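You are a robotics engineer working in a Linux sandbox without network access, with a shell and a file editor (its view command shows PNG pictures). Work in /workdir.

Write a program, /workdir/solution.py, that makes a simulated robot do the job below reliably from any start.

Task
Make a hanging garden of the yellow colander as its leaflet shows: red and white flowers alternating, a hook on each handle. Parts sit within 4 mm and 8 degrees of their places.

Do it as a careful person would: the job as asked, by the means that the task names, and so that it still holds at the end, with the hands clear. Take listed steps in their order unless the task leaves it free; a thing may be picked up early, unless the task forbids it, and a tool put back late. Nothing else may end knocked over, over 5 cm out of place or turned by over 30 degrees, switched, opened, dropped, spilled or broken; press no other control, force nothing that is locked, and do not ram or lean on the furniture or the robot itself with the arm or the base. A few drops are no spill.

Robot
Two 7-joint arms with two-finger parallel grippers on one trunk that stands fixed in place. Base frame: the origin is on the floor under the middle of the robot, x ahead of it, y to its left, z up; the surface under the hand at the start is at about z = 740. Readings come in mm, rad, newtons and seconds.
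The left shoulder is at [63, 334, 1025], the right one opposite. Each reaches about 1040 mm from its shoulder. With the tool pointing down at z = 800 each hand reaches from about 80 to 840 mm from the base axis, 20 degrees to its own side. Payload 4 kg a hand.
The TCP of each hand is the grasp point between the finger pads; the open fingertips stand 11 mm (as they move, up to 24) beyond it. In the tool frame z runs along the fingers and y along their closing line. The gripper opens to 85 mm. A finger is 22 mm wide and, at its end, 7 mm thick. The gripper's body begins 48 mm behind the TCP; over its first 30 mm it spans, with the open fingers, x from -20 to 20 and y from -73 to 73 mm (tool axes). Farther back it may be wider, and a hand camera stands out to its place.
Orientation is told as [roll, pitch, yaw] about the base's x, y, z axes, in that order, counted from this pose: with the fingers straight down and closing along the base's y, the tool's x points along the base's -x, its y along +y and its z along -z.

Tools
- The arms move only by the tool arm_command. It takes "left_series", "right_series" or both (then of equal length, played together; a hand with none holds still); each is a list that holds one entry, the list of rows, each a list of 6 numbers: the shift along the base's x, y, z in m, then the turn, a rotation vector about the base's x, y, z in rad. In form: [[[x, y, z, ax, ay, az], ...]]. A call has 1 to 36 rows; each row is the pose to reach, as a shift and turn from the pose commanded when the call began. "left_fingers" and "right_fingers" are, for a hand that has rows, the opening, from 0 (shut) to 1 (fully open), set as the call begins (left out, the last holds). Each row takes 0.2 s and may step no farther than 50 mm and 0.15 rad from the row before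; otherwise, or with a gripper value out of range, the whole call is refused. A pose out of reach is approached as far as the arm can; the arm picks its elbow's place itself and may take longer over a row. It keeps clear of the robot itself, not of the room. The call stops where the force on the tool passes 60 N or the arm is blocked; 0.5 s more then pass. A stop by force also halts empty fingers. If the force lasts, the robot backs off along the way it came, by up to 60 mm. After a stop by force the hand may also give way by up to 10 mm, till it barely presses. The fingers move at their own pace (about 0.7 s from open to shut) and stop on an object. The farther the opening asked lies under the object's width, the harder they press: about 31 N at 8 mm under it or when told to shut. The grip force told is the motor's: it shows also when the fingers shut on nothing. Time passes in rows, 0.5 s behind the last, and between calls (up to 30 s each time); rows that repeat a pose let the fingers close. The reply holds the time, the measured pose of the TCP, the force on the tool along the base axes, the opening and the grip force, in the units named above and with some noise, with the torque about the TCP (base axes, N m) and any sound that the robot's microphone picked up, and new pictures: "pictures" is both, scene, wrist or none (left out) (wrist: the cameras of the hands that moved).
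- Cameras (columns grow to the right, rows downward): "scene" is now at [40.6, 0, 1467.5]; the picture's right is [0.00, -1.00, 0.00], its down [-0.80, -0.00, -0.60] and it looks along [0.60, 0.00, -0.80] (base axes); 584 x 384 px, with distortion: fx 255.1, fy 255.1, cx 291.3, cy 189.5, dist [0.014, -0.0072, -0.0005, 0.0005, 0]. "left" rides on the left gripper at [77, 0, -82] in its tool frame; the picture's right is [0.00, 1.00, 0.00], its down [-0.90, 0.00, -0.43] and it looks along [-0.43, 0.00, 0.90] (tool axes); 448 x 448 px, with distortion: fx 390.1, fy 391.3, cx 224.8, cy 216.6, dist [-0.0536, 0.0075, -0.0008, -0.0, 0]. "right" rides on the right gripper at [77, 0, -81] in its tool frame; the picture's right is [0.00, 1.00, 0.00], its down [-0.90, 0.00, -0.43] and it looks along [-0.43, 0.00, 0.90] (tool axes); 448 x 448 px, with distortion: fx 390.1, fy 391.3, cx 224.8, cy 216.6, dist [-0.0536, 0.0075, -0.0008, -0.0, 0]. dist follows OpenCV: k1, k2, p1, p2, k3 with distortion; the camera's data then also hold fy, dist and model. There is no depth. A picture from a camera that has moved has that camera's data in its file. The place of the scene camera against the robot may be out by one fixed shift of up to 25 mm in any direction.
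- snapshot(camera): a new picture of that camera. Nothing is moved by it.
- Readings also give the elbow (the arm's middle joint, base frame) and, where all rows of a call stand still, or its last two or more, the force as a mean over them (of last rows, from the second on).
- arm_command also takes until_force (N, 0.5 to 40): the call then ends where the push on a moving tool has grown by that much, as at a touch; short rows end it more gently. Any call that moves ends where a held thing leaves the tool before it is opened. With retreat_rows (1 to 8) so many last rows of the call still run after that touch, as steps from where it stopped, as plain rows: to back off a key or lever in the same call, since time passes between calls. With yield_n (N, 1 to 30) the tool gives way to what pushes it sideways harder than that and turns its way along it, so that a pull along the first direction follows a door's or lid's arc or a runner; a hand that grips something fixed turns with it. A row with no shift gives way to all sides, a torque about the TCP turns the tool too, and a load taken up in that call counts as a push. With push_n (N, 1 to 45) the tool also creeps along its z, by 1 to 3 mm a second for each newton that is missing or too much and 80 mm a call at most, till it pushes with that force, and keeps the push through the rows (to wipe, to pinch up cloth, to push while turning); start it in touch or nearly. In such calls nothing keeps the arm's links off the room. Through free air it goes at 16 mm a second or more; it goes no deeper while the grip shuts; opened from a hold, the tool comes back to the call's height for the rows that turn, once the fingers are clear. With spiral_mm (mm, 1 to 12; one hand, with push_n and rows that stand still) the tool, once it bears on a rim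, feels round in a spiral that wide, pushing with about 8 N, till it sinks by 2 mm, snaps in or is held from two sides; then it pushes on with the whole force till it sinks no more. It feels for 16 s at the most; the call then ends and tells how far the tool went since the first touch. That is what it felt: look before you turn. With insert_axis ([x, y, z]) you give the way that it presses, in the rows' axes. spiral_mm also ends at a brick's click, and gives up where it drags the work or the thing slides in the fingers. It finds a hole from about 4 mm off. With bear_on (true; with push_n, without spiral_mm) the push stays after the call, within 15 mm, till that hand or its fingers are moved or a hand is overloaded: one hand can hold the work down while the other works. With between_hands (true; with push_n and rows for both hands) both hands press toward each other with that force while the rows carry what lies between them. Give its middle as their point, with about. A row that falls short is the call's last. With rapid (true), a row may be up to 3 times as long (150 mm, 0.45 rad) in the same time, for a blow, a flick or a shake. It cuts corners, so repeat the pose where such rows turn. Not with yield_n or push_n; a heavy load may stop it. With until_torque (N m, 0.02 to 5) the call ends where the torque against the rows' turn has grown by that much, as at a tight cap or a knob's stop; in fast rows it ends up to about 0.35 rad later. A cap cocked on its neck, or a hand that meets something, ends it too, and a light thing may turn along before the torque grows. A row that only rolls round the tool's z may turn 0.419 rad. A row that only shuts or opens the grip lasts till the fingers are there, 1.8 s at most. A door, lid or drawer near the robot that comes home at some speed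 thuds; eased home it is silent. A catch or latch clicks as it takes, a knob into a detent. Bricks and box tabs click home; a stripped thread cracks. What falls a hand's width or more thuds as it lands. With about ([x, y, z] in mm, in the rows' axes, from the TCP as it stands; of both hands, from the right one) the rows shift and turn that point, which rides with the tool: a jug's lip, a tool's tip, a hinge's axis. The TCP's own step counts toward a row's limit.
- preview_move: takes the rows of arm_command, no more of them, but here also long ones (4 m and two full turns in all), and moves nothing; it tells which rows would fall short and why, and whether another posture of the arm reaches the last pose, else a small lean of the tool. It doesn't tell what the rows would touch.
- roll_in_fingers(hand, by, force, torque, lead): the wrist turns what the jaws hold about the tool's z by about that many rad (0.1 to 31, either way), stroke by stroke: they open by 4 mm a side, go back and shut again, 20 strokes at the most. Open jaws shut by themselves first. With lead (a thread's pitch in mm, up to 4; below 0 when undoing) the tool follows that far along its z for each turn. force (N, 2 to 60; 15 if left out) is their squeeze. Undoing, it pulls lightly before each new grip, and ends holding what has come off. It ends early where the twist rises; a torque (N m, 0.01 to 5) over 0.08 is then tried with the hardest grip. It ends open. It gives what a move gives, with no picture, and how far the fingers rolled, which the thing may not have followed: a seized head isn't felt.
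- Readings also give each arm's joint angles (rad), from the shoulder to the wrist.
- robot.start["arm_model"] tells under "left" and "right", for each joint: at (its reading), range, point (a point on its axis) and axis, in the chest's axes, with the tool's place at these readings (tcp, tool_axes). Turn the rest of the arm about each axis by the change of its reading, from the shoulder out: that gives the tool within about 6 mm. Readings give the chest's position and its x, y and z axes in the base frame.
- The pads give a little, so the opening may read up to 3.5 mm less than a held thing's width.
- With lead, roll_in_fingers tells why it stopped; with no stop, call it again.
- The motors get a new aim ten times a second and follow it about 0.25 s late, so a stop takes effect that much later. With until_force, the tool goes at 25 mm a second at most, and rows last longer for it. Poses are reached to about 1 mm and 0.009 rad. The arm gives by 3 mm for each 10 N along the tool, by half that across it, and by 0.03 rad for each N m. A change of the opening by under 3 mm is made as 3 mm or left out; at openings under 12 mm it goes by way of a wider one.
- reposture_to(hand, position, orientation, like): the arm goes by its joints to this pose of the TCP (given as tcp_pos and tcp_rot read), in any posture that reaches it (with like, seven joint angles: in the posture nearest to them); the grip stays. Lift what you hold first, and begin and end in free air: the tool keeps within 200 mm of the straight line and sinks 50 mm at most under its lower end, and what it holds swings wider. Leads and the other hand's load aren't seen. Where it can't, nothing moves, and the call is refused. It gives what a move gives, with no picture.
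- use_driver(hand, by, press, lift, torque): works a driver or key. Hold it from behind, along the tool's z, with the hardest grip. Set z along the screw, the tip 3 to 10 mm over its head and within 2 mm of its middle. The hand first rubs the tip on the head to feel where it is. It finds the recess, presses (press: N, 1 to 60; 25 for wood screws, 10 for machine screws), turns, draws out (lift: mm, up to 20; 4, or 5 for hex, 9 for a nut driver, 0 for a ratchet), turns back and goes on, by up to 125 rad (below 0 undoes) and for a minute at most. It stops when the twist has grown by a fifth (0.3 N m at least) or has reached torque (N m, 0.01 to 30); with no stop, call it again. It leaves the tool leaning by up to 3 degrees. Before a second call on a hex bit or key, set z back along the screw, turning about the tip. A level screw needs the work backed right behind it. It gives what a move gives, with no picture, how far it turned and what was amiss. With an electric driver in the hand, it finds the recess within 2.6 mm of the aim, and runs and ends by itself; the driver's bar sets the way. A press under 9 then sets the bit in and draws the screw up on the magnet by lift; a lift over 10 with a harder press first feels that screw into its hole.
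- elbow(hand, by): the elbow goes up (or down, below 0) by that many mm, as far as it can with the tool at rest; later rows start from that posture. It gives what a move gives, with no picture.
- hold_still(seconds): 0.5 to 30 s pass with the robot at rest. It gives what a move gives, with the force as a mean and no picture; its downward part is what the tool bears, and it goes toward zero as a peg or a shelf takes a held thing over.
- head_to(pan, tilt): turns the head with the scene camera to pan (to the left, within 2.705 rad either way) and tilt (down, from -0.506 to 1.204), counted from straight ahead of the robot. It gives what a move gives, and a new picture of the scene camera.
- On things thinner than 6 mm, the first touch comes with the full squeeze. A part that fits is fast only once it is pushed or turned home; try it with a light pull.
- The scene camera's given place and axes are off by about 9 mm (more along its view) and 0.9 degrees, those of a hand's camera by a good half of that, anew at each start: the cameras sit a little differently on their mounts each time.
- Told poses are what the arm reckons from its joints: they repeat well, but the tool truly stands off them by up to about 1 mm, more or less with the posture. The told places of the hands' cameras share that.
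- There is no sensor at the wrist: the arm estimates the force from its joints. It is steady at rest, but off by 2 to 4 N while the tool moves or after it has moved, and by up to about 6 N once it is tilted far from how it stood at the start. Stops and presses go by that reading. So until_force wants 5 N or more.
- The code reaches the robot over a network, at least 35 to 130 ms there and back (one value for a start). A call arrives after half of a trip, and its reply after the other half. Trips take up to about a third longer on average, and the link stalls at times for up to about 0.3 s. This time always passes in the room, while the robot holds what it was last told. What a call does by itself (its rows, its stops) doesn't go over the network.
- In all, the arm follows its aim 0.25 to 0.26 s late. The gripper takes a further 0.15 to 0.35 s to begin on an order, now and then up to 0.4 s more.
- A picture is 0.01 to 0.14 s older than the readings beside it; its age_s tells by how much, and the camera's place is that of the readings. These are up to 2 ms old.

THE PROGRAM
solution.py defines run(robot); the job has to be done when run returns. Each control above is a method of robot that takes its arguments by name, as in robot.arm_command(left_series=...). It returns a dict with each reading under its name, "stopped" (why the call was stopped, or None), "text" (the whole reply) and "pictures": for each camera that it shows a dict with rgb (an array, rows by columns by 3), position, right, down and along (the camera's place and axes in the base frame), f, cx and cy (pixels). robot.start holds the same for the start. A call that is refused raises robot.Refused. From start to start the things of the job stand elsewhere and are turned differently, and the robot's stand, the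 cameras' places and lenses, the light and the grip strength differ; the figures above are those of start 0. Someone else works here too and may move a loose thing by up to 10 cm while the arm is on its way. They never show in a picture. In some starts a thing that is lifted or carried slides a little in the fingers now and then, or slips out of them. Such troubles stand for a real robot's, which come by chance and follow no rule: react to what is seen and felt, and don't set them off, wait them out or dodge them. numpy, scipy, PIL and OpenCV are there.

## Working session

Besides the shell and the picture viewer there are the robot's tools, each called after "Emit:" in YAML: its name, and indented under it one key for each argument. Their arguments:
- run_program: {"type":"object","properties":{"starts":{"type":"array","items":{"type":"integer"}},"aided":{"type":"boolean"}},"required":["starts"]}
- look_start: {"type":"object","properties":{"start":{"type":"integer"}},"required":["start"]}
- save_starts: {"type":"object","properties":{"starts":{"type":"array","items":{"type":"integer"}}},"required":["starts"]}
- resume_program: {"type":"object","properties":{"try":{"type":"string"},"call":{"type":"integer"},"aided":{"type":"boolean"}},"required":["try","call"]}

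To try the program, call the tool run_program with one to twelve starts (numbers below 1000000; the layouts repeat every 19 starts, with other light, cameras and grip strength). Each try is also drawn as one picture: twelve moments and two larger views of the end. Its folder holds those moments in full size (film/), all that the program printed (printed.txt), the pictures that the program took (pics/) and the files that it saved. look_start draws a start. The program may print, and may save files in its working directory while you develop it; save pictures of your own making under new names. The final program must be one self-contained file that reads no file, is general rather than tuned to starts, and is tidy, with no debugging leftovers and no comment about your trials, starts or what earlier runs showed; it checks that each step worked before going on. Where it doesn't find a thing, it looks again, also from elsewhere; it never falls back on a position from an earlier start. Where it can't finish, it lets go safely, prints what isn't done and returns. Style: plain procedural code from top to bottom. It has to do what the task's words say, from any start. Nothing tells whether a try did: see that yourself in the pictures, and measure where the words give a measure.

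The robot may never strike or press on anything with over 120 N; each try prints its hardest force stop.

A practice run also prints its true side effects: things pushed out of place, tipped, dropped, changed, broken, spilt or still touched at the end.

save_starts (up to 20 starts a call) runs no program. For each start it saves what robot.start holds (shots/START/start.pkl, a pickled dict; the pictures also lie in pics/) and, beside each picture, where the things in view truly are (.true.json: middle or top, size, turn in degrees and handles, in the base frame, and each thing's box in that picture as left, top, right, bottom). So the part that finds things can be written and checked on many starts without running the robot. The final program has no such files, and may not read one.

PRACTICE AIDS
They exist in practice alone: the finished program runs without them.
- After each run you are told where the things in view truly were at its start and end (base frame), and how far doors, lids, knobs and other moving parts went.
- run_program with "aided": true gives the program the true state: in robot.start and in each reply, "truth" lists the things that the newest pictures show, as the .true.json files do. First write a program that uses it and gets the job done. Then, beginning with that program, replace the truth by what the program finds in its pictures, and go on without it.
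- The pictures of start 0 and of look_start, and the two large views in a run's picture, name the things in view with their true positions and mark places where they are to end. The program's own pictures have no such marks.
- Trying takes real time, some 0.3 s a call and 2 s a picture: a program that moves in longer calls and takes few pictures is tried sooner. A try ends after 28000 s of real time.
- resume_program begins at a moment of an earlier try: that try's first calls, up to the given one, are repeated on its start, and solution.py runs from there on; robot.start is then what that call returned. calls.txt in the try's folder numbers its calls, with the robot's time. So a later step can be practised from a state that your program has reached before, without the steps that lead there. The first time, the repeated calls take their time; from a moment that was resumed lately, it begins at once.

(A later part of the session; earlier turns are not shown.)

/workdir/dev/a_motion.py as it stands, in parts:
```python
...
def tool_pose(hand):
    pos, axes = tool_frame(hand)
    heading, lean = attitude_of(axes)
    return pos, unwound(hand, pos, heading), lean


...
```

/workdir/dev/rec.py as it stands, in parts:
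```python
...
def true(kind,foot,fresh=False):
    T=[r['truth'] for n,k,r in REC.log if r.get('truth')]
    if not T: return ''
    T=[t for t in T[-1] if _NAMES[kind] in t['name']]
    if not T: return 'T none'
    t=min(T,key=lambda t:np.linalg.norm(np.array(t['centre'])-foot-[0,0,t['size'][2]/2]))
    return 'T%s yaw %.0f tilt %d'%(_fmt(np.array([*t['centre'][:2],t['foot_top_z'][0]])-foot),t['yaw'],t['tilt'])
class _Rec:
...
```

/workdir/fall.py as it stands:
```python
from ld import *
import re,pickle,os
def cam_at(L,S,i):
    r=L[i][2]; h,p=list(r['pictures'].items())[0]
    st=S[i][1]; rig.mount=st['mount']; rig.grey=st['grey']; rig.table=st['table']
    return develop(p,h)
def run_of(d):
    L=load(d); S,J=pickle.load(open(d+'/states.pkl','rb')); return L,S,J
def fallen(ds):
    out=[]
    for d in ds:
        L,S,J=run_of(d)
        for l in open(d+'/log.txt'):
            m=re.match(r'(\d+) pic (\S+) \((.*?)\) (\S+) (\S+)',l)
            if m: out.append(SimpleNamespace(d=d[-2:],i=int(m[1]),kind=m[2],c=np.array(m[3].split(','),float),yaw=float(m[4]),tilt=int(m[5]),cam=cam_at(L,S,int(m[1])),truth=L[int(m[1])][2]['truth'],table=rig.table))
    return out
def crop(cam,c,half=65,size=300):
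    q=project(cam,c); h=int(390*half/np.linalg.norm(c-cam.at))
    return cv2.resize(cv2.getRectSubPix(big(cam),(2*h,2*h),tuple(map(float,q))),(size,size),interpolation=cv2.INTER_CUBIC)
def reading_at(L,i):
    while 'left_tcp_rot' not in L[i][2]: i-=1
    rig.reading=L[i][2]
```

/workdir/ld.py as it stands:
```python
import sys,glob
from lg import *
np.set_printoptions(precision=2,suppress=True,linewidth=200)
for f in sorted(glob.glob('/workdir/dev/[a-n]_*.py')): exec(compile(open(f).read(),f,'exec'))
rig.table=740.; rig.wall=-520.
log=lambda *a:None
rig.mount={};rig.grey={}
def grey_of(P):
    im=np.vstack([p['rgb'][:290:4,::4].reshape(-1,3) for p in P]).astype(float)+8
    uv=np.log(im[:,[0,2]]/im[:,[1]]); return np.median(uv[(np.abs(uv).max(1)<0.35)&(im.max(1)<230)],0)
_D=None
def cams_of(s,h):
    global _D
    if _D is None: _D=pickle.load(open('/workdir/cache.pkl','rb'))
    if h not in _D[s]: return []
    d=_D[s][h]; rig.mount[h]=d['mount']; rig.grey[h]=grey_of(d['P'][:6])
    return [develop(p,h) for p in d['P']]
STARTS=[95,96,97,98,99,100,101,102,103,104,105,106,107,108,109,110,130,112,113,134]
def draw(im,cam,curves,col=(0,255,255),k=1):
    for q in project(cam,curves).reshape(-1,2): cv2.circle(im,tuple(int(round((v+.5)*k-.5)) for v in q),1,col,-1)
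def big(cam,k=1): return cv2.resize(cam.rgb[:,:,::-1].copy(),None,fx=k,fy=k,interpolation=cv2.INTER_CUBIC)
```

```bash
cd /workdir; python - <<E
from fall import *
L,S,J=run_of('runs/030_start11')
ims=[]
for i in sorted(S):
    if 555<i<632:
        r=L[i][2]; cam=cam_at(L,S,i); reading_at(L,i)
        T=[t for t in r.get('truth',[]) if 'white' in t['name'] and t['tilt']>5]
        pos,h,l=tool_pose(cam.hand)
        print(i,cam.hand,pos,round(h,2),round(l,2),[(t['centre'],t['yaw'],t['tilt'],t['foot_top_z']) for t in T])
        im=big(cam); cv2.putText(im,str(i),(5,20),0,0.7,(0,255,255),2); ims.append(cv2.resize(im,(300,300)))
while len(ims)%5: ims.append(ims[0]*0)
cv2.imwrite('v/a.png',np.vstack([np.hstack(ims[k:k+5]) for k in range(0,len(ims),5)]))
print(T)
E
```

```text
556 right [ 455.7 -138.4  893.9] 2.22 0.15 [([464.0, -152.0, 762.0], -175.0, 79, [724.0, 799.0])]
558 right [ 456.7 -142.2  828.7] 2.23 0.15 [([464.0, -152.0, 762.0], -175.0, 79, [724.0, 799.0])]
563 right [ 457.9 -139.7  772.1] 2.22 -0.26 [([466.0, -151.0, 762.0], -178.0, 79, [724.0, 800.0])]
568 right [ 450.1 -133.9 1004.6] 1.92 1.13 [([443.0, -116.0, 986.0], 133.0, 52, [933.0, 1038.0])]
578 right [ 420.9 -148.1 1152.4] 0.47 0.44 [([453.0, -131.0, 762.0], 175.0, 79, [724.0, 799.0])]
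585 left [ 463.5 -142.8  893.6] -1.0 0.15 [([453.0, -131.0, 762.0], 175.0, 79, [724.0, 799.0])]
587 left [ 461.1 -144.   828.5] -1.0 0.15 [([453.0, -131.0, 762.0], 175.0, 79, [724.0, 799.0])]
592 left [ 463.8 -145.2  771. ] -1.01 -0.26 [([454.0, -130.0, 762.0], 176.0, 79, [724.0, 799.0])]
597 left [ 450.5 -134.1 1004.9] 0.35 1.13 [([464.0, -128.0, 974.0], -142.0, 33, [918.0, 1030.0])]
608 right [ 421.2 -147.8 1153.3] 0.47 0.44 [([474.0, -124.0, 762.0], -105.0, 79, [724.0, 799.0])]
615 left [ 457.7 -128.6  891.4] -2.8 0.15 [([474.0, -124.0, 762.0], -105.0, 79, [724.0, 799.0])]
617 left [ 463.2 -128.6  828.7] -2.8 0.15 [([474.0, -124.0, 762.0], -105.0, 79, [724.0, 799.0])]
622 left [ 458.5 -129.2  769. ] -2.8 -0.35 [([474.0, -123.0, 762.0], -106.0, 79, [724.0, 799.0])]
628 left [ 450.3 -134.3 1004.8] 0.35 1.03 [([463.0, -129.0, 983.0], 41.0, 47, [929.0, 1036.0])]
[{'name': 'white flower plug', 'centre': [463.0, -129.0, 983.0], 'size': [48.0, 48.0, 96.0], 'yaw': 41.0, 'tilt': 47, 'foot_top_z': [929.0, 1036.0]}]
```

View /workdir/v/a.png

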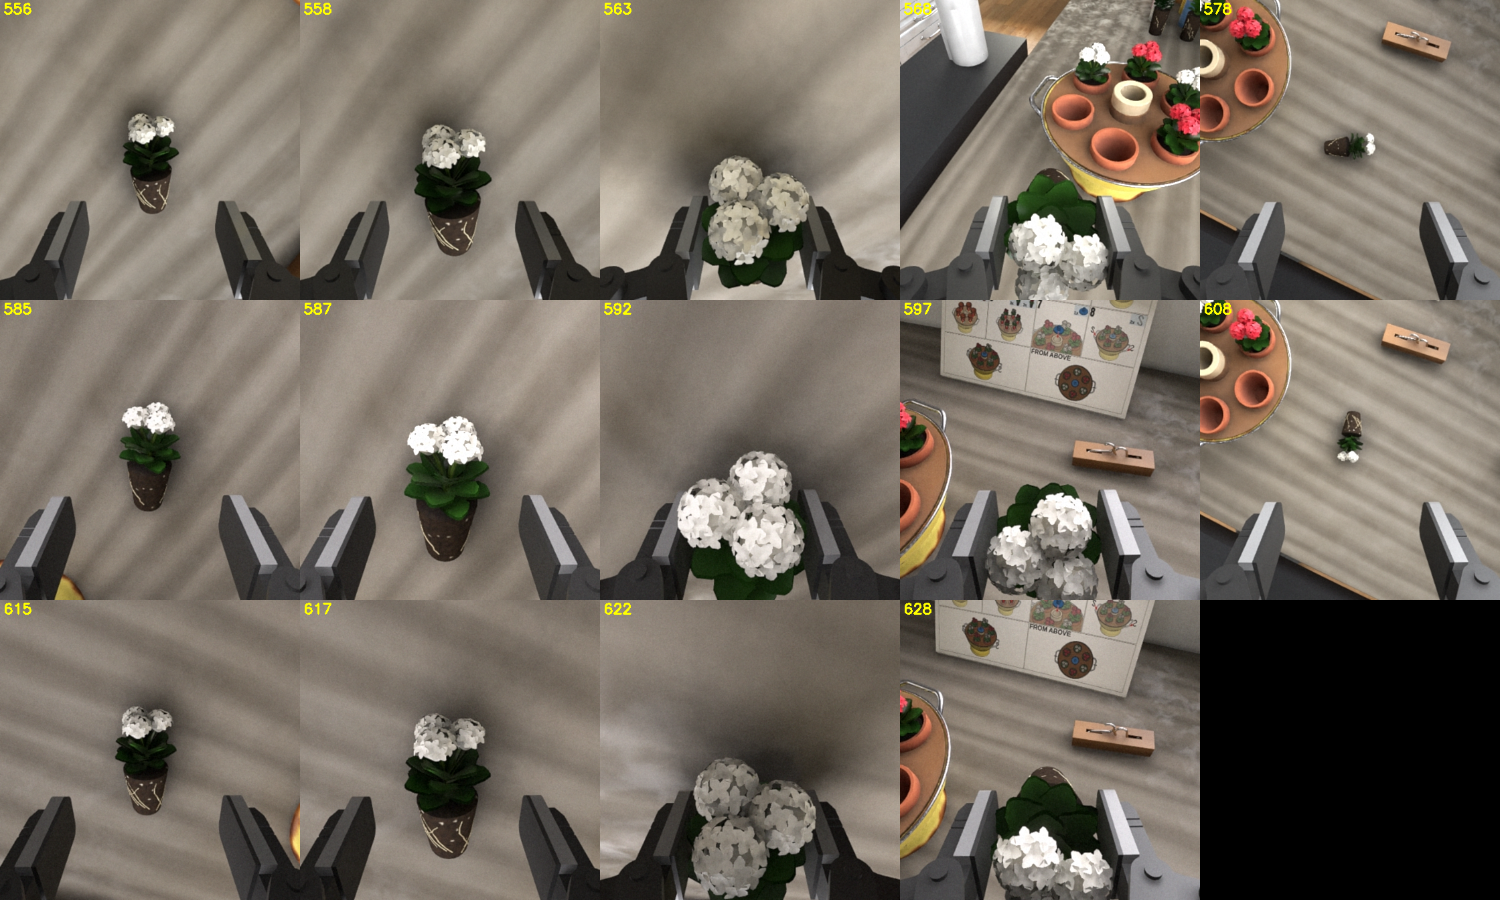

